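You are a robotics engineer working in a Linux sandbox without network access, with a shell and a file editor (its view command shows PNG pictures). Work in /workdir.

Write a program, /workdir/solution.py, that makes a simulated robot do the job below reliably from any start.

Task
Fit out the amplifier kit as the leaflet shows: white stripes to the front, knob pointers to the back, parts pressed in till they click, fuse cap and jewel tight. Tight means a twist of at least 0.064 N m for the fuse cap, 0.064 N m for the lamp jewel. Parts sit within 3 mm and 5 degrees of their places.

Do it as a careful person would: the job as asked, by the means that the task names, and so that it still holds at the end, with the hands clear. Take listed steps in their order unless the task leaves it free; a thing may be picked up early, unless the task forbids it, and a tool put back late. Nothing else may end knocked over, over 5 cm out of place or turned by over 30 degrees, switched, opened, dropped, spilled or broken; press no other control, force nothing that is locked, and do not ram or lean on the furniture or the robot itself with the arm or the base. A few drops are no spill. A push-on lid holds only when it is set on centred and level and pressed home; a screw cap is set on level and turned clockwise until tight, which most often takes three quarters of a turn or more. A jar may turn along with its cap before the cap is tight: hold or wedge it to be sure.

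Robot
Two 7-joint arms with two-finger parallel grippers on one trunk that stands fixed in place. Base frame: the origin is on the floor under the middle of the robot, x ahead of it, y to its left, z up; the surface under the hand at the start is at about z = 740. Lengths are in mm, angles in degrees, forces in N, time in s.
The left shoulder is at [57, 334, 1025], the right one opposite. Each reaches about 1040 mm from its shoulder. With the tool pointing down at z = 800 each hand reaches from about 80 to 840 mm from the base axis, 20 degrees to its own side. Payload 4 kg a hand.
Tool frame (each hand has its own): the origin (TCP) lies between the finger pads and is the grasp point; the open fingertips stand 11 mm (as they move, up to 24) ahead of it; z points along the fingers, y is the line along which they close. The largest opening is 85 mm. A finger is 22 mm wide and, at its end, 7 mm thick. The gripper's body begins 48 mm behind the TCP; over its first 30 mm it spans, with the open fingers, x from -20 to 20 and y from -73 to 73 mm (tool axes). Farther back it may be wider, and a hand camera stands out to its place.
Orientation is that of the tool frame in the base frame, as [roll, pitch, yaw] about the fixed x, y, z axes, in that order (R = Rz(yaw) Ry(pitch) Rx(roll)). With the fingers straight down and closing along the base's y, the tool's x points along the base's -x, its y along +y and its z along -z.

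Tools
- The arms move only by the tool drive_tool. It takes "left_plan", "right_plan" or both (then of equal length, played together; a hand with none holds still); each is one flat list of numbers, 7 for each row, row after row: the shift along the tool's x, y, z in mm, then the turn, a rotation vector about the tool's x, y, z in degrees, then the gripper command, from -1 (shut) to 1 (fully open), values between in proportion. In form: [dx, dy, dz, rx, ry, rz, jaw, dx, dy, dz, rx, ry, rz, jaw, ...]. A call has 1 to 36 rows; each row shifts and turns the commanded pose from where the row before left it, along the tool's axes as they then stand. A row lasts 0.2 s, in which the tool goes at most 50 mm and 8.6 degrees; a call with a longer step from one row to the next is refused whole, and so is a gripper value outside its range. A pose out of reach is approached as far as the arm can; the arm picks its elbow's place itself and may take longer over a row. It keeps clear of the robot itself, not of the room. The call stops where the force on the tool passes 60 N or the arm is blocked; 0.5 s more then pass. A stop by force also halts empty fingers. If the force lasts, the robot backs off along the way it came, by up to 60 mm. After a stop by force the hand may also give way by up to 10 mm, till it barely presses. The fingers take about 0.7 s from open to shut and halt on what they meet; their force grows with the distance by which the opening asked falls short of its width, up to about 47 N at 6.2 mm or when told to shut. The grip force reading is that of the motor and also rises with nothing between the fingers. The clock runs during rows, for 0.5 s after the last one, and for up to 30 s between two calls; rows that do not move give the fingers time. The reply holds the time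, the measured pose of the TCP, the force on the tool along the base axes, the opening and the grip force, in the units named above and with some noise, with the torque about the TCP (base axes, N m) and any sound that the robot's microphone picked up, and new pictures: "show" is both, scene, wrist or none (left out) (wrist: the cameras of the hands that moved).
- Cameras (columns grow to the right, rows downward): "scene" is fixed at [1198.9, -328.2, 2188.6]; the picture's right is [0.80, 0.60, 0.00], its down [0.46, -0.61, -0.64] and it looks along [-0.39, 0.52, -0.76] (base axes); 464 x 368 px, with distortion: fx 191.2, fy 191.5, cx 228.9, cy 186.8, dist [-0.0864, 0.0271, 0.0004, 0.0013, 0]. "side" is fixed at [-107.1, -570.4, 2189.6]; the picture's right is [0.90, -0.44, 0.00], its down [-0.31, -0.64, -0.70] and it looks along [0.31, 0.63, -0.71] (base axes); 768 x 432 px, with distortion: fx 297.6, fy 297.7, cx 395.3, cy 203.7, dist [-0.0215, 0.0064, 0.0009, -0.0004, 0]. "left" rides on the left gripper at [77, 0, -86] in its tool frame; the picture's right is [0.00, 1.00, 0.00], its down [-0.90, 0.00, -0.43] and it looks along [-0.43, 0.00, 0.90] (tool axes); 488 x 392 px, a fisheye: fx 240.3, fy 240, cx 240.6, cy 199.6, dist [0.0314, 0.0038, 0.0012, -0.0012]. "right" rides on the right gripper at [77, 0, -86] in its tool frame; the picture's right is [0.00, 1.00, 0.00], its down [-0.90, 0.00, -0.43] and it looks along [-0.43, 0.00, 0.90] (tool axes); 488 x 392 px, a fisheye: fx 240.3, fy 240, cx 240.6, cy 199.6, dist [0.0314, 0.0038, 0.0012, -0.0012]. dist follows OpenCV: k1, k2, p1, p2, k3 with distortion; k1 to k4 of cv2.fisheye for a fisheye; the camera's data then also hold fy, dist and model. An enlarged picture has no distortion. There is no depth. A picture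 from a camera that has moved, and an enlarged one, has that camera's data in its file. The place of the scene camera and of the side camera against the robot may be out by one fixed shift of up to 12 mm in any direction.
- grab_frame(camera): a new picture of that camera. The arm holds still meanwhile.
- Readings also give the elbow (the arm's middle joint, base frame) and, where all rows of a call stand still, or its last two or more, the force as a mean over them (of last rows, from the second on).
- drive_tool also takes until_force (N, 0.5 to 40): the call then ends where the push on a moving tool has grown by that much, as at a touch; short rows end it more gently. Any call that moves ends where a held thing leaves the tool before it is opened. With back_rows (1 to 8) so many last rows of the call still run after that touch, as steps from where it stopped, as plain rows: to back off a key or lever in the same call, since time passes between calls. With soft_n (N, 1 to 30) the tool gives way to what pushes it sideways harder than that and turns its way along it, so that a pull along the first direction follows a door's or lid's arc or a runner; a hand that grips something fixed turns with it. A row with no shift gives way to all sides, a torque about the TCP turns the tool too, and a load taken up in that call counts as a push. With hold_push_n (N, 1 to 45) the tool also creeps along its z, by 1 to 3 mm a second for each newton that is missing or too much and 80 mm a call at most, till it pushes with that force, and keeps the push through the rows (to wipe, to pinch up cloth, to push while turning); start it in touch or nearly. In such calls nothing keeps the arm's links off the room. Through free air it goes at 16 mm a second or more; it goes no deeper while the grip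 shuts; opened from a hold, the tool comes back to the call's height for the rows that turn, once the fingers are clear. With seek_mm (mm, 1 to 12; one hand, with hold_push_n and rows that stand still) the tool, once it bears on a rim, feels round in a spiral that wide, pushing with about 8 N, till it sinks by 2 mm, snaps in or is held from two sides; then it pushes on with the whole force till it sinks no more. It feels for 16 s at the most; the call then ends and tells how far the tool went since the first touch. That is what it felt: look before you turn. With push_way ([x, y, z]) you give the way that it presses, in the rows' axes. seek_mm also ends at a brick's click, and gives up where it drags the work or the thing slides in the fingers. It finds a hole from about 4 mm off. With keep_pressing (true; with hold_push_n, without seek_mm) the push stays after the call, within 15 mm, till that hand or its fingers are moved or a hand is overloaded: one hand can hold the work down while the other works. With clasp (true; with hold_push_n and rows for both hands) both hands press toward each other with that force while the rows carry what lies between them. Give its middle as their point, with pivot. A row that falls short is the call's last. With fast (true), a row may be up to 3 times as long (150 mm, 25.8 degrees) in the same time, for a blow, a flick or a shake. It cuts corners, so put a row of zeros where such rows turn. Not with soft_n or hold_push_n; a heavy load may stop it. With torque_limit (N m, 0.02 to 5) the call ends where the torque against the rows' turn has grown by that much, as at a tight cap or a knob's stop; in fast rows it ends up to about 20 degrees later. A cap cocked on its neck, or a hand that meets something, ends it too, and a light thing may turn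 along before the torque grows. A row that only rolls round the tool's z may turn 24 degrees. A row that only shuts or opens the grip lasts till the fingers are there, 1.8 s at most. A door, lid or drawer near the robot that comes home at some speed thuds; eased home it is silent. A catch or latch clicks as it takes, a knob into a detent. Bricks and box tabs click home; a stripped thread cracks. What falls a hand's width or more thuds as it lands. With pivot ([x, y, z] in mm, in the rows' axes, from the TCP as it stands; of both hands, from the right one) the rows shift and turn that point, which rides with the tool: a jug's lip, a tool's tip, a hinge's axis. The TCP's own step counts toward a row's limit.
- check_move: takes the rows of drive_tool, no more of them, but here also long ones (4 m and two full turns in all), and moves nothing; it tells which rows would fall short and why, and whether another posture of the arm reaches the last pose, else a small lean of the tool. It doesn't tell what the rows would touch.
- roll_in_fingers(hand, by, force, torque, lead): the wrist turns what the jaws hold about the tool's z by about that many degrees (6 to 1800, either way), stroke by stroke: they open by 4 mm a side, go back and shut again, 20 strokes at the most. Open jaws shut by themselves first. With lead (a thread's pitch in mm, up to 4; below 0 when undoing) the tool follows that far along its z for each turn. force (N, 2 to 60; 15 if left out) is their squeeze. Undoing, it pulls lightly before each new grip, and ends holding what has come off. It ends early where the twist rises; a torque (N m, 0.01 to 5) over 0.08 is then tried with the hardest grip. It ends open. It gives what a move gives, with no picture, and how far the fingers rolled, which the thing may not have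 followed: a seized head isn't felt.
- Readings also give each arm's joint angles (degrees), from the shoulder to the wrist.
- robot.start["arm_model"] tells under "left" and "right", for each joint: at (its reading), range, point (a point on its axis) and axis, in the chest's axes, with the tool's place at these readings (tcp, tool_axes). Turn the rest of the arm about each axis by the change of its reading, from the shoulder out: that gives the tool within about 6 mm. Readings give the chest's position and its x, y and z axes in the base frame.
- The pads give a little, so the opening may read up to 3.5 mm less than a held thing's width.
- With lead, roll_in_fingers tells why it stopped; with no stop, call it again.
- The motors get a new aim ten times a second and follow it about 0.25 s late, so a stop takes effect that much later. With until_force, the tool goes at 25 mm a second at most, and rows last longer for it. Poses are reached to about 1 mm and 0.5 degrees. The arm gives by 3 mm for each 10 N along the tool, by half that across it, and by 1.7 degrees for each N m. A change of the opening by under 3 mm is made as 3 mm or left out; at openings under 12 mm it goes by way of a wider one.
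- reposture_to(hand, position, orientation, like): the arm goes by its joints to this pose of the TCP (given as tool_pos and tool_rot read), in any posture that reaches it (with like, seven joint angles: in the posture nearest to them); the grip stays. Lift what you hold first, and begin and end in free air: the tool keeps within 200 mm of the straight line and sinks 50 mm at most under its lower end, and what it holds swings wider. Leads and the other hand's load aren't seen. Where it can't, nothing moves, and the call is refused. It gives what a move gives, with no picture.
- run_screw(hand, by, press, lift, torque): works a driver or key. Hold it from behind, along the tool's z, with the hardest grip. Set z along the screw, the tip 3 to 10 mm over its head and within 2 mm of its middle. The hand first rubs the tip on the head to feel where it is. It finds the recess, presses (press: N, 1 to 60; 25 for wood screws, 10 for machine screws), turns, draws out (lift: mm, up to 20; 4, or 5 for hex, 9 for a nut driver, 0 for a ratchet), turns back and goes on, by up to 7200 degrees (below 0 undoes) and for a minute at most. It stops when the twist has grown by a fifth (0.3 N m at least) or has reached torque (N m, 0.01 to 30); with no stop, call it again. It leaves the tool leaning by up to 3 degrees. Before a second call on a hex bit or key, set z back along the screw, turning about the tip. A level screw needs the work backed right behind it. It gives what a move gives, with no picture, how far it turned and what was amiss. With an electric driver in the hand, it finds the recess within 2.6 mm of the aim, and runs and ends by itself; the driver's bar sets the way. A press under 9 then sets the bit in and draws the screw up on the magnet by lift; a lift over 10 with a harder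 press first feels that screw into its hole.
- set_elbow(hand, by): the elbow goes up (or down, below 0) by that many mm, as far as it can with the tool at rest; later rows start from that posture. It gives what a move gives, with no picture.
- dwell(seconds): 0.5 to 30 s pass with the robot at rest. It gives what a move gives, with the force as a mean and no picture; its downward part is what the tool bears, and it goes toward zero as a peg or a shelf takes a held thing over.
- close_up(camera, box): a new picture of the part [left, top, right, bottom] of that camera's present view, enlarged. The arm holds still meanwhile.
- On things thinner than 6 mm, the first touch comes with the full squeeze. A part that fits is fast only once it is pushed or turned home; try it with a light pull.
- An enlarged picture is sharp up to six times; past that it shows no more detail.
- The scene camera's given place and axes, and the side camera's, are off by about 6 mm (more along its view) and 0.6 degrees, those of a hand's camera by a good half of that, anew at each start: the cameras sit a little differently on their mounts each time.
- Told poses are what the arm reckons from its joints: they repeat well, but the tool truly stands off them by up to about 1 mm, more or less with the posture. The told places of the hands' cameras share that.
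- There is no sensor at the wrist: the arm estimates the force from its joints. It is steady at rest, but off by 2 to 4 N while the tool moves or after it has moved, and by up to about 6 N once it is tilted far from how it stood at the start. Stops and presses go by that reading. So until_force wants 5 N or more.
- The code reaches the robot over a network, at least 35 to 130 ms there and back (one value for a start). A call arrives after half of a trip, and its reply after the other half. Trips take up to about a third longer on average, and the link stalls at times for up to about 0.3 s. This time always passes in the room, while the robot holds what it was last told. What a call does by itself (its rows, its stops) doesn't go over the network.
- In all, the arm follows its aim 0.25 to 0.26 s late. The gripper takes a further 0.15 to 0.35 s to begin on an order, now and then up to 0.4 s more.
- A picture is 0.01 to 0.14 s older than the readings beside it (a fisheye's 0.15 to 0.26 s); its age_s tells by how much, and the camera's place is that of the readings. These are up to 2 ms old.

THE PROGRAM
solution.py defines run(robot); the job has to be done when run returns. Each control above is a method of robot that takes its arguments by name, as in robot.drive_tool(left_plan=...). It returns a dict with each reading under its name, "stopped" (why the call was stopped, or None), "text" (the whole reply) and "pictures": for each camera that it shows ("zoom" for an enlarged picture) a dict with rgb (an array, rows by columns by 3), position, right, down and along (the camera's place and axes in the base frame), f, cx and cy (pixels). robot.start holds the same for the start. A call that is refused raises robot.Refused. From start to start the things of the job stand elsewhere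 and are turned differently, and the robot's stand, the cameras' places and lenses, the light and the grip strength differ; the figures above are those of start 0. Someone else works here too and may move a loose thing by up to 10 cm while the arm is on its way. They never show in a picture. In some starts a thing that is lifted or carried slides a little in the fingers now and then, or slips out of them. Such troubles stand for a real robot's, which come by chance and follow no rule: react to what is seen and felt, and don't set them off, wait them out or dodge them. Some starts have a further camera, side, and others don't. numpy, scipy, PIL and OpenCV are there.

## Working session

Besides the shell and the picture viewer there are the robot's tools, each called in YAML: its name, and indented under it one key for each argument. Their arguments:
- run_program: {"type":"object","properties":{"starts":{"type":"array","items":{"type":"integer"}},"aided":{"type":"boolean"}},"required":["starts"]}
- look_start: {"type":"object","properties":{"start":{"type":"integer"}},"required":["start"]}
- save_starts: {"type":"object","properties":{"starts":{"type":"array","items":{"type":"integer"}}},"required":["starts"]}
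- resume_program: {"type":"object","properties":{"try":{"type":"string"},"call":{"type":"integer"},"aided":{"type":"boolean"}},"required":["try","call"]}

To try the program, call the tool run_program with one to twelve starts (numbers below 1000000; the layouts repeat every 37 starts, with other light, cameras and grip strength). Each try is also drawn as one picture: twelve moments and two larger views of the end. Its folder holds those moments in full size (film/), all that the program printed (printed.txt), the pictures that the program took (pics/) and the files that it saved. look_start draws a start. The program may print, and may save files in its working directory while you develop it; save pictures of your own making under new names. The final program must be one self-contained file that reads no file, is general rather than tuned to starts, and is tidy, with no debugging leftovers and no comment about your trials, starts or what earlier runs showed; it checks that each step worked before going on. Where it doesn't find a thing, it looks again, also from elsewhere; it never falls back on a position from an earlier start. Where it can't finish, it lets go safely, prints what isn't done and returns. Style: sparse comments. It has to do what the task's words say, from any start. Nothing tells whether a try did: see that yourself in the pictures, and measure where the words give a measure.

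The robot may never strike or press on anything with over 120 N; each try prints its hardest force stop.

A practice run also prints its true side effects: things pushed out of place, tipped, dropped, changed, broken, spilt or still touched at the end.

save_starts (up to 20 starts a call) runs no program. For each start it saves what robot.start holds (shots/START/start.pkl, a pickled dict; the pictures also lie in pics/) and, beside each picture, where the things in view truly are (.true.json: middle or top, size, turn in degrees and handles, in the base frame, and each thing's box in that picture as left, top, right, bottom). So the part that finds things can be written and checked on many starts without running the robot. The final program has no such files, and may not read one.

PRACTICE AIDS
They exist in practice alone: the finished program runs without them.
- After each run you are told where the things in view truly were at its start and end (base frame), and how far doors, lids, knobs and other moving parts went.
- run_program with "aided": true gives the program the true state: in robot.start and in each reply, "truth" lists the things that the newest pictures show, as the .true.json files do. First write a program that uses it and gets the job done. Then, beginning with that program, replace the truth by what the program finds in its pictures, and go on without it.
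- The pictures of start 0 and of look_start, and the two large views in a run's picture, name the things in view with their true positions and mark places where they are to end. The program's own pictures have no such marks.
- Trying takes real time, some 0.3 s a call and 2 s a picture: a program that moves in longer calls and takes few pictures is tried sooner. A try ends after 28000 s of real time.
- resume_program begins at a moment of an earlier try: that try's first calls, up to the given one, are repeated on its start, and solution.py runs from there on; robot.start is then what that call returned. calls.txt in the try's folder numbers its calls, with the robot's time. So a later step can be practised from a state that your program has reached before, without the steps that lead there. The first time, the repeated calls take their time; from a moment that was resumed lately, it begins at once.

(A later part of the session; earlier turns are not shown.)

run_program:
  starts: [369535,775198,161527,849833,874735,506984,573151,713992,734403,902250,133414,487953]
  aided: false

```text
start 369535: the program ran to its end; ended at 1407 s after 820 calls; force stops 0; side effects: none; picture: runs/062_start369535/film.png
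truly, at the start (base frame, mm): amplifier chassis middle [546.0, -9.0, 799.0], turned -90.0 degrees; mains fuse middle [543.0, -290.0, 762.0], turned -90.0 degrees; output valve middle [661.0, 380.0, 795.0], turned -70.0 degrees; output valve middle [660.0, 248.0, 795.0], turned -125.0 degrees; rectifier valve middle [661.0, 314.0, 797.0], turned -40.0 degrees; plug-in capacitor middle [595.0, 380.0, 782.0], turned -105.0 degrees; plug-in capacitor middle [594.0, 248.0, 782.0], turned -60.0 degrees; preamp valve middle [595.0, 314.0, 781.0], turned -140.0 degrees; preamp valve middle [529.0, 381.0, 781.0], turned -80.0 degrees; preamp valve middle [529.0, 315.0, 781.0], turned -50.0 degrees; preamp valve middle [528.0, 249.0, 781.0], turned -115.0 degrees; valve shield middle [675.0, -291.0, 786.0], turned -90.0 degrees; valve shield middle [675.0, -357.0, 786.0], turned -90.0 degrees; valve shield middle [674.0, -423.0, 786.0], turned -90.0 degrees; valve shield middle [608.0, -423.0, 786.0], turned -90.0 degrees; control knob middle [611.0, -287.0, 755.0], turned -65.0 degrees
truly, at the end (base frame, mm): amplifier chassis middle [547.0, -9.0, 799.0], turned -90.0 degrees; mains fuse middle [476.0, 153.0, 812.0], turned 119.0 degrees; output valve middle [611.0, -9.0, 847.0], turned -89.0 degrees; output valve middle [611.0, -81.0, 847.0], turned -90.0 degrees; rectifier valve middle [610.0, 63.0, 850.0], turned -90.0 degrees; plug-in capacitor middle [539.0, -169.0, 835.0], turned -90.0 degrees; plug-in capacitor middle [538.0, 151.0, 835.0], turned -90.0 degrees; preamp valve middle [543.0, -39.0, 834.0], turned -90.0 degrees; preamp valve middle [542.0, 21.0, 834.0], turned -90.0 degrees; preamp valve middle [542.0, 81.0, 834.0], turned -90.0 degrees; preamp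 valve middle [543.0, -99.0, 834.0], turned -90.0 degrees; valve shield middle [542.0, 81.0, 836.0], turned 133.0 degrees; valve shield middle [542.0, 21.0, 836.0], turned 92.0 degrees; valve shield middle [543.0, -99.0, 836.0], turned 92.0 degrees; valve shield middle [543.0, -39.0, 836.0], turned 92.0 degrees; control knob middle [481.0, -99.0, 807.0], turned -89.0 degrees

start 775198: the program ran to its end; ended at 2190 s after 1248 calls; force stops 0; side effects: none; picture: runs/062_start775198/film.png
truly, at the start (base frame, mm): amplifier chassis middle [519.0, 75.0, 799.0], turned 7.0 degrees; output valve middle [725.0, 386.0, 795.0], turned -69.0 degrees; output valve middle [728.0, 254.0, 795.0], turned -124.0 degrees; rectifier valve middle [726.0, 320.0, 797.0], turned -39.0 degrees; plug-in capacitor middle [659.0, 384.0, 782.0], turned -104.0 degrees; plug-in capacitor middle [662.0, 252.0, 782.0], turned -59.0 degrees; preamp valve middle [660.0, 318.0, 781.0], turned -139.0 degrees; preamp valve middle [593.0, 383.0, 781.0], turned -79.0 degrees; preamp valve middle [594.0, 317.0, 781.0], turned -49.0 degrees; preamp valve middle [596.0, 251.0, 781.0], turned -114.0 degrees; valve shield middle [760.0, -263.0, 786.0], turned -89.0 degrees; valve shield middle [761.0, -329.0, 786.0], turned -89.0 degrees; valve shield middle [762.0, -395.0, 786.0], turned -89.0 degrees; valve shield middle [696.0, -395.0, 786.0], turned -89.0 degrees; control knob middle [696.0, -259.0, 755.0], turned -64.0 degrees; control knob middle [707.0, -301.0, 755.0], turned -129.0 degrees
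truly, at the end (base frame, mm): amplifier chassis middle [520.0, 75.0, 799.0], turned 7.0 degrees; output valve middle [512.0, 138.0, 847.0], turned 6.0 degrees; output valve middle [583.0, 147.0, 847.0], turned 4.0 degrees; rectifier valve middle [440.0, 130.0, 850.0], turned 7.0 degrees; plug-in capacitor middle [679.0, 86.0, 835.0], turned 8.0 degrees; plug-in capacitor middle [362.0, 48.0, 835.0], turned 8.0 degrees; preamp valve middle [431.0, 60.0, 834.0], turned 7.0 degrees; preamp valve middle [550.0, 74.0, 834.0], turned 6.0 degrees; preamp valve middle [490.0, 67.0, 834.0], turned 7.0 degrees; preamp valve middle [609.0, 81.0, 834.0], turned 6.0 degrees; valve shield middle [550.0, 74.0, 836.0], turned 57.0 degrees; valve shield middle [490.0, 67.0, 836.0], turned 82.0 degrees; valve shield middle [609.0, 81.0, 836.0], turned -32.0 degrees; valve shield middle [431.0, 60.0, 836.0], turned -173.0 degrees; control knob middle [617.0, 20.0, 807.0], turned 7.0 degrees; control knob middle [557.0, 13.0, 807.0], turned 5.0 degrees
capacitor: the left hand was stopped: stopped in row 15 (left hand): the held thing left the tool; the commanded pose is now the measured one
capacitor: its mark is not to be seen
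capacitor: it does not click
capacitor: its mark is not to be seen
cap: it does not go in
knob: it is not where it was

start 161527: the program ran to its end; ended at 1737 s after 956 calls; force stops 0; side effects: none; picture: runs/062_start161527/film.png
truly, at the start (base frame, mm): amplifier chassis middle [687.0, 23.0, 799.0], turned -81.0 degrees; mains fuse middle [647.0, -241.0, 762.0], turned -90.0 degrees; output valve middle [776.0, 431.0, 795.0], turned -70.0 degrees; output valve middle [776.0, 299.0, 795.0], turned -125.0 degrees; rectifier valve middle [776.0, 365.0, 797.0], turned -40.0 degrees; plug-in capacitor middle [710.0, 431.0, 782.0], turned -105.0 degrees; plug-in capacitor middle [710.0, 299.0, 782.0], turned -60.0 degrees; preamp valve middle [587.0, 453.0, 754.0], turned 145.0 degrees; preamp valve middle [767.0, 509.0, 754.0], turned 83.0 degrees; preamp valve middle [644.0, 365.0, 781.0], turned -50.0 degrees; preamp valve middle [644.0, 299.0, 781.0], turned -115.0 degrees; valve shield middle [779.0, -240.0, 786.0], turned -90.0 degrees; valve shield middle [779.0, -306.0, 786.0], turned -90.0 degrees; valve shield middle [780.0, -372.0, 786.0], turned -90.0 degrees; valve shield middle [714.0, -373.0, 786.0], turned -90.0 degrees; control knob middle [715.0, -237.0, 755.0], turned -65.0 degrees
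truly, at the end (base frame, mm): amplifier chassis middle [687.0, 23.0, 799.0], turned -81.0 degrees; mains fuse middle [592.0, 171.0, 812.0], turned -71.0 degrees; output valve middle [750.0, 33.0, 847.0], turned -81.0 degrees; output valve middle [762.0, -38.0, 847.0], turned -82.0 degrees; rectifier valve middle [739.0, 104.0, 850.0], turned -80.0 degrees; plug-in capacitor middle [705.0, -137.0, 835.0], turned -81.0 degrees; plug-in capacitor middle [653.0, 179.0, 835.0], turned -81.0 degrees; preamp valve middle [698.0, -67.0, 834.0], turned -81.0 degrees; preamp valve middle [688.0, -8.0, 834.0], turned -81.0 degrees; preamp valve middle [669.0, 111.0, 834.0], turned -82.0 degrees; preamp valve middle [678.0, 52.0, 834.0], turned -81.0 degrees; valve shield middle [698.0, -67.0, 836.0], turned -52.0 degrees; valve shield middle [669.0, 111.0, 836.0], turned -134.0 degrees; valve shield middle [688.0, -8.0, 836.0], turned -40.0 degrees; valve shield middle [678.0, 52.0, 836.0], turned -105.0 degrees; control knob middle [637.0, -77.0, 807.0], turned -81.0 degrees

start 849833: the program ran to its end; ended at 1611 s after 890 calls; force stops 0; side effects: none; picture: runs/062_start849833/film.png
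truly, at the start (base frame, mm): amplifier chassis middle [561.0, 22.0, 799.0], turned -87.0 degrees; output valve middle [726.0, 431.0, 795.0], turned -70.0 degrees; output valve middle [726.0, 299.0, 795.0], turned -125.0 degrees; rectifier valve middle [726.0, 365.0, 797.0], turned -40.0 degrees; plug-in capacitor middle [660.0, 431.0, 782.0], turned -105.0 degrees; plug-in capacitor middle [660.0, 299.0, 782.0], turned -60.0 degrees; preamp valve middle [660.0, 365.0, 781.0], turned -140.0 degrees; preamp valve middle [642.0, 531.0, 754.0], turned 86.0 degrees; preamp valve middle [538.0, 370.0, 754.0], turned -19.0 degrees; preamp valve middle [594.0, 299.0, 781.0], turned -115.0 degrees; valve shield middle [736.0, -251.0, 786.0], turned -91.0 degrees; valve shield middle [734.0, -317.0, 786.0], turned -91.0 degrees; valve shield middle [742.0, -376.0, 786.0], turned 152.0 degrees; valve shield middle [667.0, -382.0, 786.0], turned -91.0 degrees; control knob middle [672.0, -246.0, 755.0], turned -66.0 degrees; control knob middle [681.0, -288.0, 755.0], turned -131.0 degrees
truly, at the end (base frame, mm): amplifier chassis middle [561.0, 22.0, 799.0], turned -87.0 degrees; output valve middle [625.0, 25.0, 847.0], turned -88.0 degrees; output valve middle [628.0, -47.0, 847.0], turned -87.0 degrees; rectifier valve middle [622.0, 97.0, 850.0], turned -87.0 degrees; plug-in capacitor middle [561.0, -138.0, 835.0], turned -86.0 degrees; plug-in capacitor middle [546.0, 182.0, 835.0], turned -87.0 degrees; preamp valve middle [553.0, 112.0, 834.0], turned -86.0 degrees; preamp valve middle [559.0, -8.0, 834.0], turned -88.0 degrees; preamp valve middle [561.0, -68.0, 834.0], turned -88.0 degrees; preamp valve middle [556.0, 52.0, 834.0], turned -86.0 degrees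; valve shield middle [559.0, -8.0, 836.0], turned 97.0 degrees; valve shield middle [553.0, 112.0, 836.0], turned 136.0 degrees; valve shield middle [561.0, -68.0, 836.0], turned -24.0 degrees; valve shield middle [556.0, 52.0, 836.0], turned 98.0 degrees; control knob middle [499.0, -71.0, 807.0], turned -88.0 degrees; control knob middle [494.0, 49.0, 807.0], turned -86.0 degrees

start 874735: the program ran to its end; ended at 1692 s after 926 calls; force stops 0; side effects: none; picture: runs/062_start874735/film.png
truly, at the start (base frame, mm): amplifier chassis middle [579.0, 146.0, 799.0], turned 173.0 degrees; mains fuse middle [589.0, -189.0, 762.0], turned -84.0 degrees; output valve middle [726.0, 481.0, 795.0], turned -70.0 degrees; output valve middle [726.0, 349.0, 795.0], turned -125.0 degrees; rectifier valve middle [726.0, 415.0, 797.0], turned -40.0 degrees; plug-in capacitor middle [660.0, 481.0, 782.0], turned -105.0 degrees; plug-in capacitor middle [660.0, 349.0, 782.0], turned -60.0 degrees; preamp valve middle [540.0, 351.0, 754.0], turned -10.0 degrees; preamp valve middle [539.0, 490.0, 754.0], turned -6.0 degrees; preamp valve middle [594.0, 415.0, 781.0], turned -50.0 degrees; preamp valve middle [594.0, 349.0, 781.0], turned -115.0 degrees; valve shield middle [720.0, -175.0, 786.0], turned -84.0 degrees; valve shield middle [727.0, -241.0, 786.0], turned -84.0 degrees; valve shield middle [743.0, -315.0, 786.0], turned -4.0 degrees; valve shield middle [668.0, -313.0, 786.0], turned -84.0 degrees; control knob middle [656.0, -178.0, 755.0], turned -59.0 degrees
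truly, at the end (base frame, mm): amplifier chassis middle [579.0, 146.0, 799.0], turned 173.0 degrees; mains fuse middle [749.0, 195.0, 812.0], turned 169.0 degrees; output valve middle [500.0, 91.0, 847.0], turned 172.0 degrees; output valve middle [571.0, 82.0, 847.0], turned 174.0 degrees; rectifier valve middle [643.0, 73.0, 850.0], turned 173.0 degrees; plug-in capacitor middle [421.0, 173.0, 835.0], turned 173.0 degrees; plug-in capacitor middle [739.0, 134.0, 835.0], turned 174.0 degrees; preamp valve middle [550.0, 153.0, 834.0], turned 173.0 degrees; preamp valve middle [490.0, 160.0, 834.0], turned 172.0 degrees; preamp valve middle [669.0, 139.0, 834.0], turned 173.0 degrees; preamp valve middle [609.0, 146.0, 834.0], turned 174.0 degrees; valve shield middle [669.0, 139.0, 836.0], turned 1.0 degrees; valve shield middle [609.0, 146.0, 836.0], turned 0.0 degrees; valve shield middle [490.0, 160.0, 836.0], turned 79.0 degrees; valve shield middle [550.0, 153.0, 836.0], turned 1.0 degrees; control knob middle [497.0, 222.0, 807.0], turned 172.0 degrees

start 506984: the program ran to its end; ended at 1455 s after 829 calls; force stops 0; side effects: none; picture: runs/062_start506984/film.png
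truly, at the start (base frame, mm): amplifier chassis middle [620.0, 5.0, 799.0], turned -6.0 degrees; output valve middle [782.0, 419.0, 795.0], turned -78.0 degrees; output valve middle [764.0, 289.0, 795.0], turned -133.0 degrees; rectifier valve middle [773.0, 354.0, 797.0], turned -48.0 degrees; plug-in capacitor middle [717.0, 428.0, 782.0], turned -113.0 degrees; plug-in capacitor middle [699.0, 298.0, 782.0], turned -68.0 degrees; preamp valve middle [708.0, 363.0, 781.0], turned -148.0 degrees; preamp valve middle [652.0, 437.0, 781.0], turned -88.0 degrees; preamp valve middle [643.0, 372.0, 781.0], turned -58.0 degrees; preamp valve middle [634.0, 307.0, 781.0], turned -123.0 degrees; valve shield middle [761.0, -209.0, 786.0], turned -80.0 degrees; valve shield middle [772.0, -274.0, 786.0], turned -80.0 degrees; valve shield middle [784.0, -338.0, 786.0], turned -80.0 degrees; valve shield middle [719.0, -350.0, 786.0], turned -80.0 degrees; control knob middle [697.0, -216.0, 755.0], turned -55.0 degrees; control knob middle [714.0, -256.0, 755.0], turned -120.0 degrees
truly, at the end (base frame, mm): amplifier chassis middle [620.0, 5.0, 799.0], turned -6.0 degrees; output valve middle [627.0, 68.0, 847.0], turned -6.0 degrees; output valve middle [698.0, 61.0, 847.0], turned -8.0 degrees; rectifier valve middle [555.0, 76.0, 850.0], turned -6.0 degrees; plug-in capacitor middle [460.0, 13.0, 835.0], turned -5.0 degrees; plug-in capacitor middle [779.0, -19.0, 835.0], turned -6.0 degrees; preamp valve middle [590.0, 4.0, 834.0], turned -7.0 degrees; preamp valve middle [650.0, -2.0, 834.0], turned -7.0 degrees; preamp valve middle [530.0, 10.0, 834.0], turned -6.0 degrees; preamp valve middle [709.0, -8.0, 834.0], turned -6.0 degrees; valve shield middle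 [590.0, 4.0, 836.0], turned 59.0 degrees; valve shield middle [650.0, -2.0, 836.0], turned -85.0 degrees; valve shield middle [709.0, -8.0, 836.0], turned -80.0 degrees; valve shield middle [530.0, 10.0, 836.0], turned -176.0 degrees; control knob middle [703.0, -70.0, 807.0], turned -6.0 degrees; control knob middle [584.0, -58.0, 807.0], turned -6.0 degrees
jewel: the right hand was stopped: stopped in row 6 (right hand): the held thing left the tool; the commanded pose is now the measured one

start 573151: the program ran to its end; ended at 1472 s after 857 calls; force stops 0; side effects: none; picture: runs/062_start573151/film.png
truly, at the start (base frame, mm): amplifier chassis middle [508.0, -152.0, 799.0], turned 176.0 degrees; output valve middle [676.0, 331.0, 795.0], turned -70.0 degrees; output valve middle [676.0, 199.0, 795.0], turned -125.0 degrees; rectifier valve middle [676.0, 265.0, 797.0], turned -40.0 degrees; plug-in capacitor middle [610.0, 331.0, 782.0], turned -105.0 degrees; plug-in capacitor middle [610.0, 199.0, 782.0], turned -60.0 degrees; preamp valve middle [610.0, 265.0, 781.0], turned -140.0 degrees; preamp valve middle [544.0, 331.0, 781.0], turned -80.0 degrees; preamp valve middle [544.0, 265.0, 781.0], turned -50.0 degrees; preamp valve middle [525.0, 144.0, 754.0], turned -91.0 degrees; valve shield middle [663.0, -336.0, 786.0], turned -86.0 degrees; valve shield middle [668.0, -402.0, 786.0], turned -86.0 degrees; valve shield middle [675.0, -475.0, 786.0], turned -38.0 degrees; valve shield middle [607.0, -472.0, 786.0], turned -86.0 degrees; control knob middle [599.0, -337.0, 755.0], turned -61.0 degrees; control knob middle [612.0, -378.0, 755.0], turned -126.0 degrees
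truly, at the end (base frame, mm): amplifier chassis middle [508.0, -152.0, 799.0], turned 176.0 degrees; output valve middle [503.0, -216.0, 847.0], turned 175.0 degrees; output valve middle [431.0, -210.0, 847.0], turned 176.0 degrees; rectifier valve middle [575.0, -221.0, 850.0], turned 175.0 degrees; plug-in capacitor middle [349.0, -132.0, 835.0], turned 176.0 degrees; plug-in capacitor middle [668.0, -156.0, 835.0], turned 175.0 degrees; preamp valve middle [478.0, -146.0, 834.0], turned 176.0 degrees; preamp valve middle [538.0, -150.0, 834.0], turned 175.0 degrees; preamp valve middle [598.0, -155.0, 834.0], turned 176.0 degrees; preamp valve middle [419.0, -141.0, 834.0], turned 176.0 degrees; valve shield middle [478.0, -146.0, 836.0], turned -1.0 degrees; valve shield middle [598.0, -155.0, 836.0], turned 40.0 degrees; valve shield middle [419.0, -141.0, 836.0], turned 48.0 degrees; valve shield middle [538.0, -150.0, 836.0], turned 0.0 degrees; control knob middle [423.0, -79.0, 807.0], turned 176.0 degrees; control knob middle [543.0, -88.0, 807.0], turned 176.0 degrees
preamp: the fingers closed to 0.0 mm

start 713992: the program ran to its end; ended at 1666 s after 930 calls; force stops 0; side effects: none; picture: runs/062_start713992/film.png
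truly, at the start (base frame, mm): amplifier chassis middle [558.0, -122.0, 799.0], turned -79.0 degrees; mains fuse middle [544.0, -389.0, 762.0], turned -90.0 degrees; output valve middle [676.0, 281.0, 795.0], turned -70.0 degrees; output valve middle [676.0, 149.0, 795.0], turned -125.0 degrees; rectifier valve middle [676.0, 215.0, 797.0], turned -40.0 degrees; plug-in capacitor middle [610.0, 281.0, 782.0], turned -105.0 degrees; plug-in capacitor middle [610.0, 149.0, 782.0], turned -60.0 degrees; preamp valve middle [610.0, 215.0, 781.0], turned -140.0 degrees; preamp valve middle [544.0, 281.0, 781.0], turned -80.0 degrees; preamp valve middle [544.0, 215.0, 781.0], turned -50.0 degrees; preamp valve middle [491.0, 322.0, 754.0], turned 149.0 degrees; valve shield middle [676.0, -389.0, 786.0], turned -90.0 degrees; valve shield middle [676.0, -455.0, 786.0], turned -90.0 degrees; valve shield middle [682.0, -508.0, 786.0], turned 96.0 degrees; valve shield middle [610.0, -521.0, 786.0], turned -90.0 degrees; control knob middle [612.0, -385.0, 755.0], turned -65.0 degrees
truly, at the end (base frame, mm): amplifier chassis middle [558.0, -122.0, 799.0], turned -79.0 degrees; mains fuse middle [458.0, 23.0, 812.0], turned -39.0 degrees; output valve middle [621.0, -109.0, 847.0], turned -78.0 degrees; output valve middle [635.0, -180.0, 847.0], turned -81.0 degrees; rectifier valve middle [607.0, -39.0, 850.0], turned -79.0 degrees; plug-in capacitor middle [582.0, -280.0, 835.0], turned -76.0 degrees; plug-in capacitor middle [519.0, 34.0, 835.0], turned -79.0 degrees; preamp valve middle [560.0, -152.0, 834.0], turned -78.0 degrees; preamp valve middle [549.0, -93.0, 834.0], turned -78.0 degrees; preamp valve middle [537.0, -34.0, 834.0], turned -78.0 degrees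; preamp valve middle [572.0, -211.0, 834.0], turned -78.0 degrees; valve shield middle [560.0, -152.0, 836.0], turned 104.0 degrees; valve shield middle [537.0, -34.0, 836.0], turned 144.0 degrees; valve shield middle [572.0, -211.0, 836.0], turned -73.0 degrees; valve shield middle [549.0, -93.0, 836.0], turned 103.0 degrees; control knob middle [511.0, -223.0, 807.0], turned -78.0 degrees
capacitor: the right hand was stopped: stopped in row 10 (right hand): the held thing left the tool; the commanded pose is now the measured one

start 734403: the program ran to its end; ended at 1768 s after 982 calls; force stops 0; side effects: none; picture: runs/062_start734403/film.png
truly, at the start (base frame, mm): amplifier chassis middle [584.0, 28.0, 799.0], turned -178.0 degrees; mains fuse middle [595.0, -259.0, 762.0], turned -85.0 degrees; output valve middle [726.0, 381.0, 795.0], turned -70.0 degrees; output valve middle [757.0, 181.0, 758.0], turned -102.0 degrees; rectifier valve middle [726.0, 315.0, 797.0], turned -40.0 degrees; plug-in capacitor middle [522.0, 406.0, 757.0], turned 169.0 degrees; plug-in capacitor middle [660.0, 249.0, 782.0], turned -60.0 degrees; preamp valve middle [660.0, 315.0, 781.0], turned -140.0 degrees; preamp valve middle [594.0, 381.0, 781.0], turned -80.0 degrees; preamp valve middle [661.0, 464.0, 754.0], turned 50.0 degrees; preamp valve middle [594.0, 249.0, 781.0], turned -115.0 degrees; valve shield middle [726.0, -246.0, 786.0], turned -85.0 degrees; valve shield middle [732.0, -312.0, 786.0], turned -85.0 degrees; valve shield middle [738.0, -378.0, 786.0], turned -85.0 degrees; valve shield middle [673.0, -384.0, 786.0], turned -85.0 degrees; control knob middle [662.0, -248.0, 755.0], turned -60.0 degrees
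truly, at the end (base frame, mm): amplifier chassis middle [584.0, 28.0, 799.0], turned -178.0 degrees; mains fuse middle [743.0, 105.0, 812.0], turned -173.0 degrees; output valve middle [586.0, -36.0, 847.0], turned -178.0 degrees; output valve middle [515.0, -39.0, 847.0], turned -178.0 degrees; rectifier valve middle [658.0, -33.0, 850.0], turned -177.0 degrees; plug-in capacitor middle [424.0, 30.0, 835.0], turned -178.0 degrees; plug-in capacitor middle [743.0, 43.0, 835.0], turned -177.0 degrees; preamp valve middle [674.0, 36.0, 834.0], turned -177.0 degrees; preamp valve middle [614.0, 34.0, 834.0], turned -177.0 degrees; preamp valve middle [494.0, 28.0, 834.0], turned -178.0 degrees; preamp valve middle [554.0, 31.0, 834.0], turned -177.0 degrees; valve shield middle [554.0, 31.0, 836.0], turned 4.0 degrees; valve shield middle [674.0, 36.0, 836.0], turned 19.0 degrees; valve shield middle [494.0, 28.0, 836.0], turned 4.0 degrees; valve shield middle [614.0, 34.0, 836.0], turned 7.0 degrees; control knob middle [491.0, 90.0, 807.0], turned -177.0 degrees

start 902250: the program ran to its end; ended at 1280 s after 754 calls; force stops 0; side effects: none; picture: runs/062_start902250/film.png
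truly, at the start (base frame, mm): amplifier chassis middle [514.0, -20.0, 799.0], turned -17.0 degrees; mains fuse middle [581.0, -293.0, 762.0], turned -90.0 degrees; output valve middle [675.0, 379.0, 795.0], turned -77.0 degrees; output valve middle [659.0, 248.0, 795.0], turned -132.0 degrees; rectifier valve middle [667.0, 313.0, 797.0], turned -47.0 degrees; plug-in capacitor middle [609.0, 387.0, 782.0], turned -112.0 degrees; plug-in capacitor middle [593.0, 256.0, 782.0], turned -67.0 degrees; preamp valve middle [601.0, 321.0, 781.0], turned -147.0 degrees; preamp valve middle [544.0, 395.0, 781.0], turned -87.0 degrees; preamp valve middle [536.0, 329.0, 781.0], turned -57.0 degrees; preamp valve middle [528.0, 264.0, 781.0], turned -122.0 degrees; valve shield middle [713.0, -294.0, 786.0], turned -90.0 degrees; valve shield middle [712.0, -359.0, 786.0], turned -90.0 degrees; valve shield middle [712.0, -425.0, 786.0], turned -90.0 degrees; valve shield middle [646.0, -425.0, 786.0], turned -90.0 degrees; control knob middle [649.0, -289.0, 755.0], turned -65.0 degrees
truly, at the end (base frame, mm): amplifier chassis middle [514.0, -20.0, 799.0], turned -17.0 degrees; mains fuse middle [339.0, -39.0, 812.0], turned -22.0 degrees; output valve middle [602.0, 20.0, 847.0], turned -17.0 degrees; output valve middle [533.0, 41.0, 847.0], turned -17.0 degrees; rectifier valve middle [464.0, 62.0, 850.0], turned -17.0 degrees; plug-in capacitor middle [665.0, -75.0, 835.0], turned -19.0 degrees; plug-in capacitor middle [359.0, 20.0, 835.0], turned -18.0 degrees; preamp valve middle [484.0, -15.0, 834.0], turned -17.0 degrees; preamp valve middle [542.0, -33.0, 834.0], turned -18.0 degrees; preamp valve middle [427.0, 3.0, 834.0], turned -16.0 degrees; preamp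 valve middle [599.0, -50.0, 834.0], turned -17.0 degrees; valve shield middle [484.0, -15.0, 836.0], turned 161.0 degrees; valve shield middle [427.0, 3.0, 836.0], turned -126.0 degrees; valve shield middle [599.0, -50.0, 836.0], turned 161.0 degrees; valve shield middle [542.0, -33.0, 836.0], turned 161.0 degrees; control knob middle [581.0, -110.0, 807.0], turned -17.0 degrees

start 133414: the program ran to its end; ended at 1518 s after 856 calls; force stops 0; side effects: none; picture: runs/062_start133414/film.png
truly, at the start (base frame, mm): amplifier chassis middle [527.0, -26.0, 799.0], turned -92.0 degrees; mains fuse middle [553.0, -287.0, 762.0], turned -90.0 degrees; output valve middle [679.0, 373.0, 795.0], turned -68.0 degrees; output valve middle [683.0, 241.0, 795.0], turned -123.0 degrees; rectifier valve middle [681.0, 307.0, 797.0], turned -38.0 degrees; plug-in capacitor middle [613.0, 371.0, 782.0], turned -103.0 degrees; plug-in capacitor middle [617.0, 239.0, 782.0], turned -58.0 degrees; preamp valve middle [615.0, 305.0, 781.0], turned -138.0 degrees; preamp valve middle [488.0, 377.0, 754.0], turned -14.0 degrees; preamp valve middle [549.0, 303.0, 781.0], turned -48.0 degrees; preamp valve middle [551.0, 237.0, 781.0], turned -113.0 degrees; valve shield middle [691.0, -293.0, 786.0], turned -17.0 degrees; valve shield middle [685.0, -353.0, 786.0], turned -90.0 degrees; valve shield middle [685.0, -419.0, 786.0], turned -90.0 degrees; valve shield middle [619.0, -419.0, 786.0], turned -90.0 degrees; control knob middle [621.0, -283.0, 755.0], turned -65.0 degrees
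truly, at the end (base frame, mm): amplifier chassis middle [527.0, -26.0, 799.0], turned -92.0 degrees; mains fuse middle [463.0, 138.0, 812.0], turned 118.0 degrees; output valve middle [591.0, -28.0, 847.0], turned -93.0 degrees; output valve middle [589.0, -99.0, 847.0], turned -92.0 degrees; rectifier valve middle [593.0, 44.0, 850.0], turned -92.0 degrees; plug-in capacitor middle [515.0, -185.0, 835.0], turned -92.0 degrees; plug-in capacitor middle [524.0, 134.0, 835.0], turned -92.0 degrees; preamp valve middle [526.0, 64.0, 834.0], turned -92.0 degrees; preamp valve middle [521.0, -116.0, 834.0], turned -93.0 degrees; preamp valve middle [524.0, 4.0, 834.0], turned -93.0 degrees; preamp valve middle [523.0, -56.0, 834.0], turned -92.0 degrees; valve shield middle [523.0, -56.0, 836.0], turned 161.0 degrees; valve shield middle [524.0, 4.0, 836.0], turned 96.0 degrees; valve shield middle [521.0, -116.0, 836.0], turned 90.0 degrees; valve shield middle [526.0, 64.0, 836.0], turned 88.0 degrees; control knob middle [459.0, -114.0, 807.0], turned -92.0 degrees

start 487953: the program ran to its end; ended at 1310 s after 794 calls; force stops 0; side effects: none; picture: runs/062_start487953/film.png
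truly, at the start (base frame, mm): amplifier chassis middle [527.0, 51.0, 799.0], turned 174.0 degrees; output valve middle [685.0, 361.0, 795.0], turned -77.0 degrees; output valve middle [668.0, 230.0, 795.0], turned -132.0 degrees; rectifier valve middle [676.0, 296.0, 797.0], turned -47.0 degrees; plug-in capacitor middle [619.0, 370.0, 782.0], turned -112.0 degrees; plug-in capacitor middle [602.0, 239.0, 782.0], turned -67.0 degrees; preamp valve middle [611.0, 304.0, 781.0], turned -147.0 degrees; preamp valve middle [554.0, 378.0, 781.0], turned -87.0 degrees; preamp valve middle [545.0, 313.0, 781.0], turned -57.0 degrees; preamp valve middle [537.0, 247.0, 781.0], turned -122.0 degrees; valve shield middle [709.0, -262.0, 786.0], turned -96.0 degrees; valve shield middle [702.0, -328.0, 786.0], turned -96.0 degrees; valve shield middle [696.0, -393.0, 786.0], turned -96.0 degrees; valve shield middle [630.0, -387.0, 786.0], turned -96.0 degrees; control knob middle [646.0, -252.0, 755.0], turned -71.0 degrees; control knob middle [652.0, -294.0, 755.0], turned -136.0 degrees
truly, at the end (base frame, mm): amplifier chassis middle [526.0, 51.0, 799.0], turned 174.0 degrees; output valve middle [448.0, -5.0, 847.0], turned 174.0 degrees; output valve middle [520.0, -12.0, 847.0], turned 173.0 degrees; rectifier valve middle [591.0, -20.0, 850.0], turned 173.0 degrees; plug-in capacitor middle [368.0, 77.0, 835.0], turned 174.0 degrees; plug-in capacitor middle [686.0, 42.0, 835.0], turned 173.0 degrees; preamp valve middle [557.0, 52.0, 834.0], turned 173.0 degrees; preamp valve middle [497.0, 58.0, 834.0], turned 173.0 degrees; preamp valve middle [616.0, 45.0, 834.0], turned 173.0 degrees; preamp valve middle [437.0, 65.0, 834.0], turned 174.0 degrees;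 valve shield middle [497.0, 58.0, 836.0], turned -12.0 degrees; valve shield middle [616.0, 45.0, 836.0], turned 38.0 degrees; valve shield middle [437.0, 65.0, 836.0], turned -12.0 degrees; valve shield middle [557.0, 52.0, 836.0], turned -12.0 degrees; control knob middle [444.0, 127.0, 807.0], turned 174.0 degrees; control knob middle [563.0, 114.0, 807.0], turned 174.0 degrees
```

```bash
cd /workdir; md5sum solution.py dev/final_v4.py; cd dev; cat check.py | head -80; ls /workdir; 
```

```text
b05b433680d3c03675a48bf61dbb3e0c  solution.py
b05b433680d3c03675a48bf61dbb3e0c  dev/final_v4.py
"""python check.py RUN start:x,y,yaw ...  -> plan views of cap, knobs, jewel from the latest pictures, and measures"""
from ev import *
rows=[]
for arg in sys.argv[2:]:
    s,pose=arg.split(':'); x,y,yaw=map(float,pose.split(',')); ch=Frame(np.array([x,y,0]),yaw)
    d=f'/workdir/runs/{sys.argv[1]}_start{s}/pics/'
    V=[]
    for f in sorted(glob.glob(d+'*_zoom.json'),key=lambda f:-int(f.split('/')[-1].split('_')[0]))[:60]:
        pic={k:(np.array(v) if isinstance(v,list) else v) for k,v in json.load(open(f)).items()}
        pic['rgb']=np.array(Image.open(f[:-4]+'png').convert('RGB')); V.append(View(pic,Camera()))
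    # the two cameras are told apart by nothing in the file: correct each picture by its own landmarks
    def local(v,p):
        seen=sightings(v,ch,9)
        if not seen: return None
        m=np.array([q-ch.at(*l) for l,q in seen]); w=np.array([1/(20+np.linalg.norm(q-p))**2 for _,q in seen])
        return w@m/w.sum()
    tiles=[]; out=[]
    for name,px,py in [PLACES[-6]]+PLACES[-4:]+[PLACES[-5]]:
        k=KINDS[name]; t=Part(name,ch.at(px,py,k.seat),UP,heading(yaw-90))
        c=[v for v in V if v.sees(t.top+k.radius*1.3*heading(np.arange(0.,360,45))).all()]
        if name=='knob': c=[v for v in c if v.f/np.linalg.norm(v.eye-t.top)>3][:1] or c[:1]
        fits=[(fitted(t,[v],(1.5,0.8,0.4,0.2)),v) for v in c[:5]]
        if not fits: tiles.append(np.zeros((161,161,3),np.uint8)); out.append('unseen'); continue
        fit,v=next((f for f in fits if f[0].score>0.5 and local(f[1],t.foot) is not None),None) or next((f for f in fits if f[0].score>0.55),max(fits,key=lambda f:f[0].score))
        off=local(v,t.foot)
        im=v.plan(fit.top,24,0.3,yaw)[::-1].astype(float); im=np.clip(im*170/np.percentile(im,97),0,255).astype(np.uint8).copy()
        txt=f'{np.linalg.norm(fit.foot-t.foot-(0 if off is None else off)):.1f}'+('raw' if off is None else '')
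        if name=='knob':
            con,m=read_mark(fit,v); txt+=f'/{wrap(bearing(m)-yaw+90):+.1f}d'; im[:25,80]=(255,255,0)
        out.append(f'{name[0]} {txt}'+(f' s{fit.score:.1f}' if fit.score<0.5 else '')); tiles.append(im)
    print(s,' | '.join(out)); rows.append(np.hstack(tiles))
if len(rows)%2: rows.append(0*rows[0])
a=np.vstack([np.hstack([rows[i],np.full((161,12,3),255,np.uint8),rows[i+1]]) for i in range(0,len(rows),2)])
Image.fromarray(cv2.resize(a,None,fx=0.7,fy=0.7,interpolation=cv2.INTER_AREA)).save('/workdir/dev/a.png')
dev
pics
runs
shots
solution.py
src
start0
```

```bash
cd /workdir/dev; python check.py 062 369535:547,-9,-90 775198:520,75,7 161527:687,23,-81 849833:561,22,-87 874735:579,146,173 506984:620,5,-6 573151:508,-152,176 713992:558,-122,-79 734403:584,28,-178 902250:514,-20,-17 133414:527,-26,-92 487953:526,51,174 | sed -E 's/[0-9.]+raw\///g'
```

```text
369535 c 1.8 | k +0.8d | k +0.1d | k -1.0d | k +1.3d | j 2.4raw
775198 c 3.5 | k -2.2d | k +0.4d | k -1.7d | k -0.0d | j 8.9raw
161527 c 2.6 | k +0.7d | k +0.2d | k -0.2d | k +0.2d | j 4.3raw
849833 c 1.0 | k +0.7d | k +1.1d | k -0.3d | k -1.1d | j 2.4
874735 c 1.1 | k -0.5d | k -2.3d | k +2.5d | k -1.2d | j 1.7raw
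506984 c 1.7 | k -0.7d | k +0.3d | k +1.6d | k +0.3d | j 0.2
573151 c 1.2 | k +0.2d | k -0.1d | k -1.1d | k -0.8d | j 2.2
713992 c 2.0 | k +0.4d | k +0.8d | k +0.2d | k +0.6d | j 4.8raw
734403 c 3.9 | k -0.5d | k +0.6d | k +1.4d | k +1.0d | j 1.4
902250 c 1.9raw | k +0.4d | k +1.8d | k -0.3d | k +0.1d | j 4.6raw
133414 c 2.1 | k -0.2d | k -0.2d | k +0.1d | k +0.1d | j 4.6raw
487953 c 3.0 | k +1.7d | k +0.4d | k -1.6d | k -0.4d | j 2.2
```

View /workdir/dev/a.png

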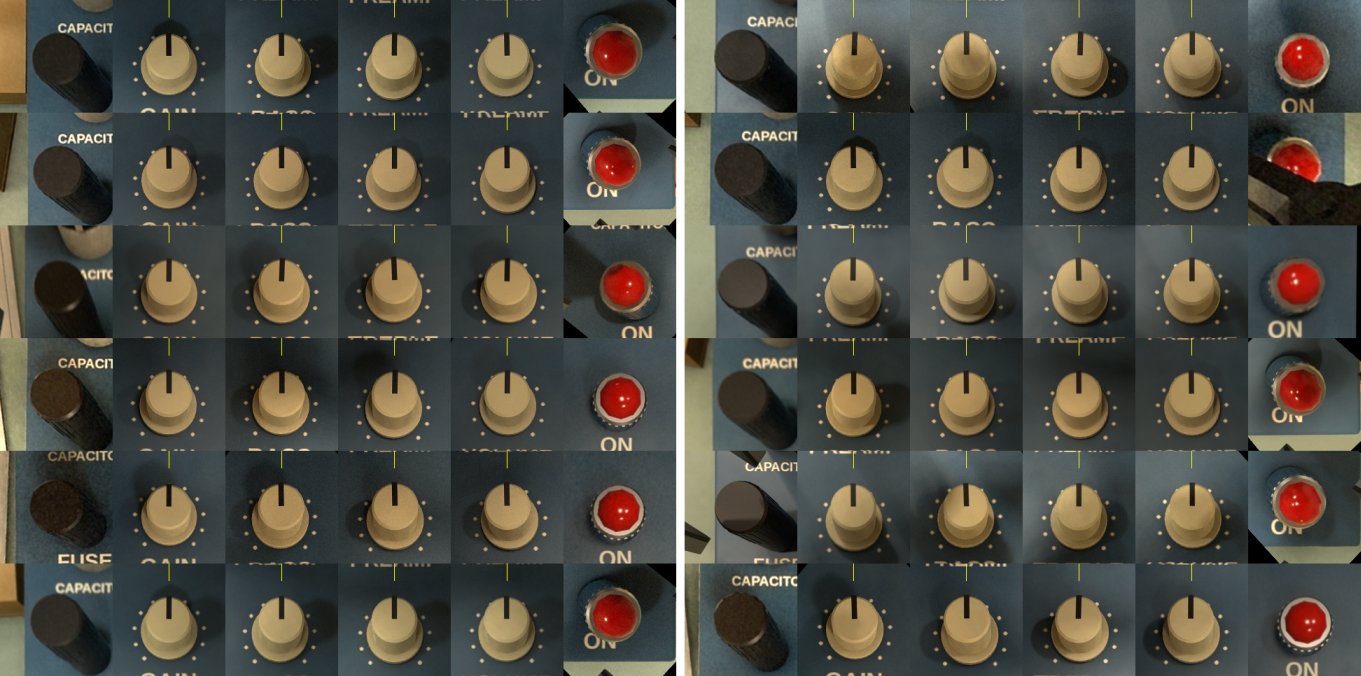

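```bash
cd /workdir; ls runs | tail -20; ls runs/062_start775198; cat runs/062_start775198/printed.txt; tail -3 runs/062_start775198/calls.txt; cat src/x_inspect.py; cat dev/build.sh; wc solution.py
```

```text
055_start571058
055_start675433
056_start202651
057_start202651
058_start202651
059_start202651
060_start202651
061_start202651
062_start133414
062_start161527
062_start369535
062_start487953
062_start506984
062_start573151
062_start713992
062_start734403
062_start775198
062_start849833
062_start874735
062_start902250
calls.txt
film
film.png
pics
printed.txt
solution.py
capacitor: the left hand was stopped: stopped in row 15 (left hand): the held thing left the tool; the commanded pose is now the measured one
capacitor: its mark is not to be seen
capacitor: it does not click
capacitor: its mark is not to be seen
cap: it does not go in
knob: it is not where it was
1246 2185.4 s close_up
1247 2185.6 s check_move
1248 2189.9 s drive_tool
#!/bin/bash
cd /workdir; cat src/[a-y]_*.py > dev/main.py
if [ "$1" == "final" ]; then
python - <<'PY'
import re
s=open('/workdir/dev/main.py').read()
s=s.replace("\n    def log(self, *args):\n        pass\n","")
s=re.sub(r"^ *self(\.job)?\.log\(.*\n","",s,flags=re.M)
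open('/workdir/solution.py','w').write(s)
PY
else cat dev/main.py ${1:+dev/$1} > solution.py; fi
  1986  12679 100396 solution.pycat: src/x_inspect.py: No such file or directory
```

```bash
cd /workdir; cat dev/x_inspect.py; for s in 775198 734403 506984 713992; do tail -1 runs/062_start$s/calls.txt; done; ls runs | grep 69237
```

```text
np.set_printoptions(precision=1, suppress=True)
def run(robot):
    global fitted
    NM={'cap':'fuse cap','jewel':'lamp jewel','knob':'control knob','fuse':'mains fuse'}
    robot.start['pictures']={h:robot.grab_frame(camera=h)['pictures'][h] for h in ('left','right')}
    job=Job(robot); b=job.bench
    T=robot.grab_frame(camera='scene')['truth']
    c=next(t for t in T if 'chassis' in t['name'])
    b.chassis=Frame(np.r_[c['centre'][:2],0.],float(c['yaw']))
    b.block=b.tray=b.stand=Frame(np.array([600.,3000,0]),0.)
    b.back=820; b.parts=[b.target(p) for p in PLACES]
    seen={}
    for x in (-162,-60,60,162):
        p=b.chassis.at(x,-68,810); h=job.face(p,b.chassis.yaw-90,15,240)
        u=h.pixel((p-h.p)@h.R); r=robot.close_up(camera=h.name,box=np.clip(np.r_[u-45,u+45],0,390).astype(int).tolist())
        for t in r['truth']: seen[t['name'],tuple(t['centre'])]=t
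    out=[]
    for place in PLACES[-7:]:
        g=b.target(place); ts=[t for t in seen.values() if t['name']==NM[g.name]]
        if not ts: out.append(g.name+' unlisted'); continue
        t=min(ts,key=lambda t:np.linalg.norm(t['centre']-g.middle))
        out.append(f"{g.name} {np.array(t['centre'])-g.middle} t{t['tilt']}"+(f" {wrap(t['yaw']-b.chassis.yaw):+.0f}d" if g.name=='knob' else ''))
    print('; '.join(out))
    fitted=lambda part,*a: replace(part,score=1.)
    for place in PLACES[-6:-4]:
        torques=[]
        def log(self,*a):
            torques.append(float(a[-1]))
            if len(torques)>=8: raise Trouble('loose')
        Job.log=log
        try: job.screw(b.at(place))
        except Trouble as e: print(e)
        print(place[0],'twist',torques); job.let_go()
1248 2189.9 s drive_tool
982 1768.2 s drive_tool
829 1454.7 s drive_tool
930 1665.7 s drive_tool
049_start69237
050_start69237
051_start69237
```

```bash
cd /workdir; dev/build.sh x_inspect.py; python -c "import ast;ast.parse(open('solution.py').read())"
```

```text
(no output)
```

resume_program:
  try: "062_start775198"
  call: 1248
  aided: true

```text
start 775198: the program ran to its end; ended at 2308 s after 98 calls; force stops 0; side effects: none; picture: runs/063_start775198/film.png
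truly, at the start (base frame, mm): amplifier chassis middle [519.0, 75.0, 799.0], turned 7.0 degrees; output valve middle [725.0, 386.0, 795.0], turned -69.0 degrees; output valve middle [728.0, 254.0, 795.0], turned -124.0 degrees; rectifier valve middle [726.0, 320.0, 797.0], turned -39.0 degrees; plug-in capacitor middle [659.0, 384.0, 782.0], turned -104.0 degrees; plug-in capacitor middle [662.0, 252.0, 782.0], turned -59.0 degrees; preamp valve middle [660.0, 318.0, 781.0], turned -139.0 degrees; preamp valve middle [593.0, 383.0, 781.0], turned -79.0 degrees; preamp valve middle [594.0, 317.0, 781.0], turned -49.0 degrees; preamp valve middle [596.0, 251.0, 781.0], turned -114.0 degrees; valve shield middle [760.0, -263.0, 786.0], turned -89.0 degrees; valve shield middle [761.0, -329.0, 786.0], turned -89.0 degrees; valve shield middle [762.0, -395.0, 786.0], turned -89.0 degrees; valve shield middle [696.0, -395.0, 786.0], turned -89.0 degrees; control knob middle [696.0, -259.0, 755.0], turned -64.0 degrees; control knob middle [707.0, -301.0, 755.0], turned -129.0 degrees
truly, at the end (base frame, mm): amplifier chassis middle [520.0, 75.0, 799.0], turned 7.0 degrees; output valve middle [512.0, 138.0, 847.0], turned 6.0 degrees; output valve middle [583.0, 147.0, 847.0], turned 4.0 degrees; rectifier valve middle [440.0, 130.0, 850.0], turned 7.0 degrees; plug-in capacitor middle [679.0, 86.0, 835.0], turned 8.0 degrees; plug-in capacitor middle [362.0, 48.0, 835.0], turned 8.0 degrees; preamp valve middle [431.0, 60.0, 834.0], turned 7.0 degrees; preamp valve middle [550.0, 74.0, 834.0], turned 6.0 degrees; preamp valve middle [490.0, 67.0, 834.0], turned 7.0 degrees; preamp valve middle [609.0, 81.0, 834.0], turned 6.0 degrees; valve shield middle [550.0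, 74.0, 836.0], turned 57.0 degrees; valve shield middle [490.0, 67.0, 836.0], turned 82.0 degrees; valve shield middle [609.0, 81.0, 836.0], turned -32.0 degrees; valve shield middle [431.0, 60.0, 836.0], turned -173.0 degrees; control knob middle [617.0, 20.0, 807.0], turned 7.0 degrees; control knob middle [557.0, 13.0, 807.0], turned 5.0 degrees
fuse unlisted; cap unlisted; jewel unlisted; knob [118.3  14.5   0. ] t0 -2d; knob [58.7  7.2  0. ] t0 -2d; knob [-0.8 -0.1  0. ] t0 -2d; knob [-0.4 -0.5  0. ] t0 +0d
cap twist [0.26, 0.45, 0.34]
jewel twist [0.28, 0.31, 0.24]
```

```bash
cd /workdir; cp dev/final_v4.py solution.py
```

```text
(no output)
```

```bash
cd /workdir; md5sum solution.py dev/final_v4.py; head -40 runs/063_start775198/calls.txt | tail -5; sed -n '1248,1275p' runs/063_start775198/calls.txt; ls runs/063_start775198/pics | head -30; cat runs/051_start69237/printed.txt; diff <(sed -n '/np.set_printoptions/,$p' runs/051_start69237/solution.py) dev/x_inspect.py
```

```text
b05b433680d3c03675a48bf61dbb3e0c  solution.py
b05b433680d3c03675a48bf61dbb3e0c  dev/final_v4.py
36 49.5 s close_up
37 49.5 s check_move
38 52.5 s drive_tool
39 52.5 s close_up
40 52.6 s check_move
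1248 2189.9 s drive_tool
1249 2190.0 s grab_frame
1250 2190.0 s grab_frame
1251 2190.1 s grab_frame
1252 2190.2 s check_move
1253 2194.1 s drive_tool
1254 2195.2 s drive_tool
1255 2195.3 s close_up
1256 2195.4 s check_move
1257 2197.5 s drive_tool
1258 2197.6 s close_up
1259 2197.7 s check_move
1260 2200.1 s drive_tool
1261 2200.1 s close_up
1262 2200.2 s check_move
1263 2202.6 s drive_tool
1264 2202.6 s close_up
1265 2202.9 s check_move
1266 2207.9 s drive_tool
1267 2207.9 s check_move
1268 2213.3 s drive_tool
1269 2213.3 s close_up
1270 2214.5 s drive_tool
1271 2217.2 s drive_tool
1272 2218.7 s drive_tool
1273 2221.1 s drive_tool
1274 2223.4 s drive_tool
1275 2224.8 s drive_tool
1316_left.json
1316_left.png
1317_right.json
1317_right.png
1318_scene.json
1318_scene.png
1322_zoom.json
1322_zoom.png
1325_zoom.json
1325_zoom.png
1328_zoom.json
1328_zoom.png
1331_zoom.json
1331_zoom.png
1336_zoom.json
1336_zoom.png
1376_zoom.json
1376_zoom.png
fuse unlisted; cap [ 0.4 -1.3 -2.7] t0; jewel [ 0.2  0.6 -2. ] t0; knob [ 0.4 -0.8  0. ] t0 -1d; knob [ 0.7 -0.5  0. ] t0 +1d; knob [ 0.1 -0.2  0. ] t0 +0d; knob [0.4 0.  0. ] t0 +0d
cap twist [0.52, 0.44, 0.36]
jewel twist [0.24, 0.3, 0.34]
0a1
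> 
```

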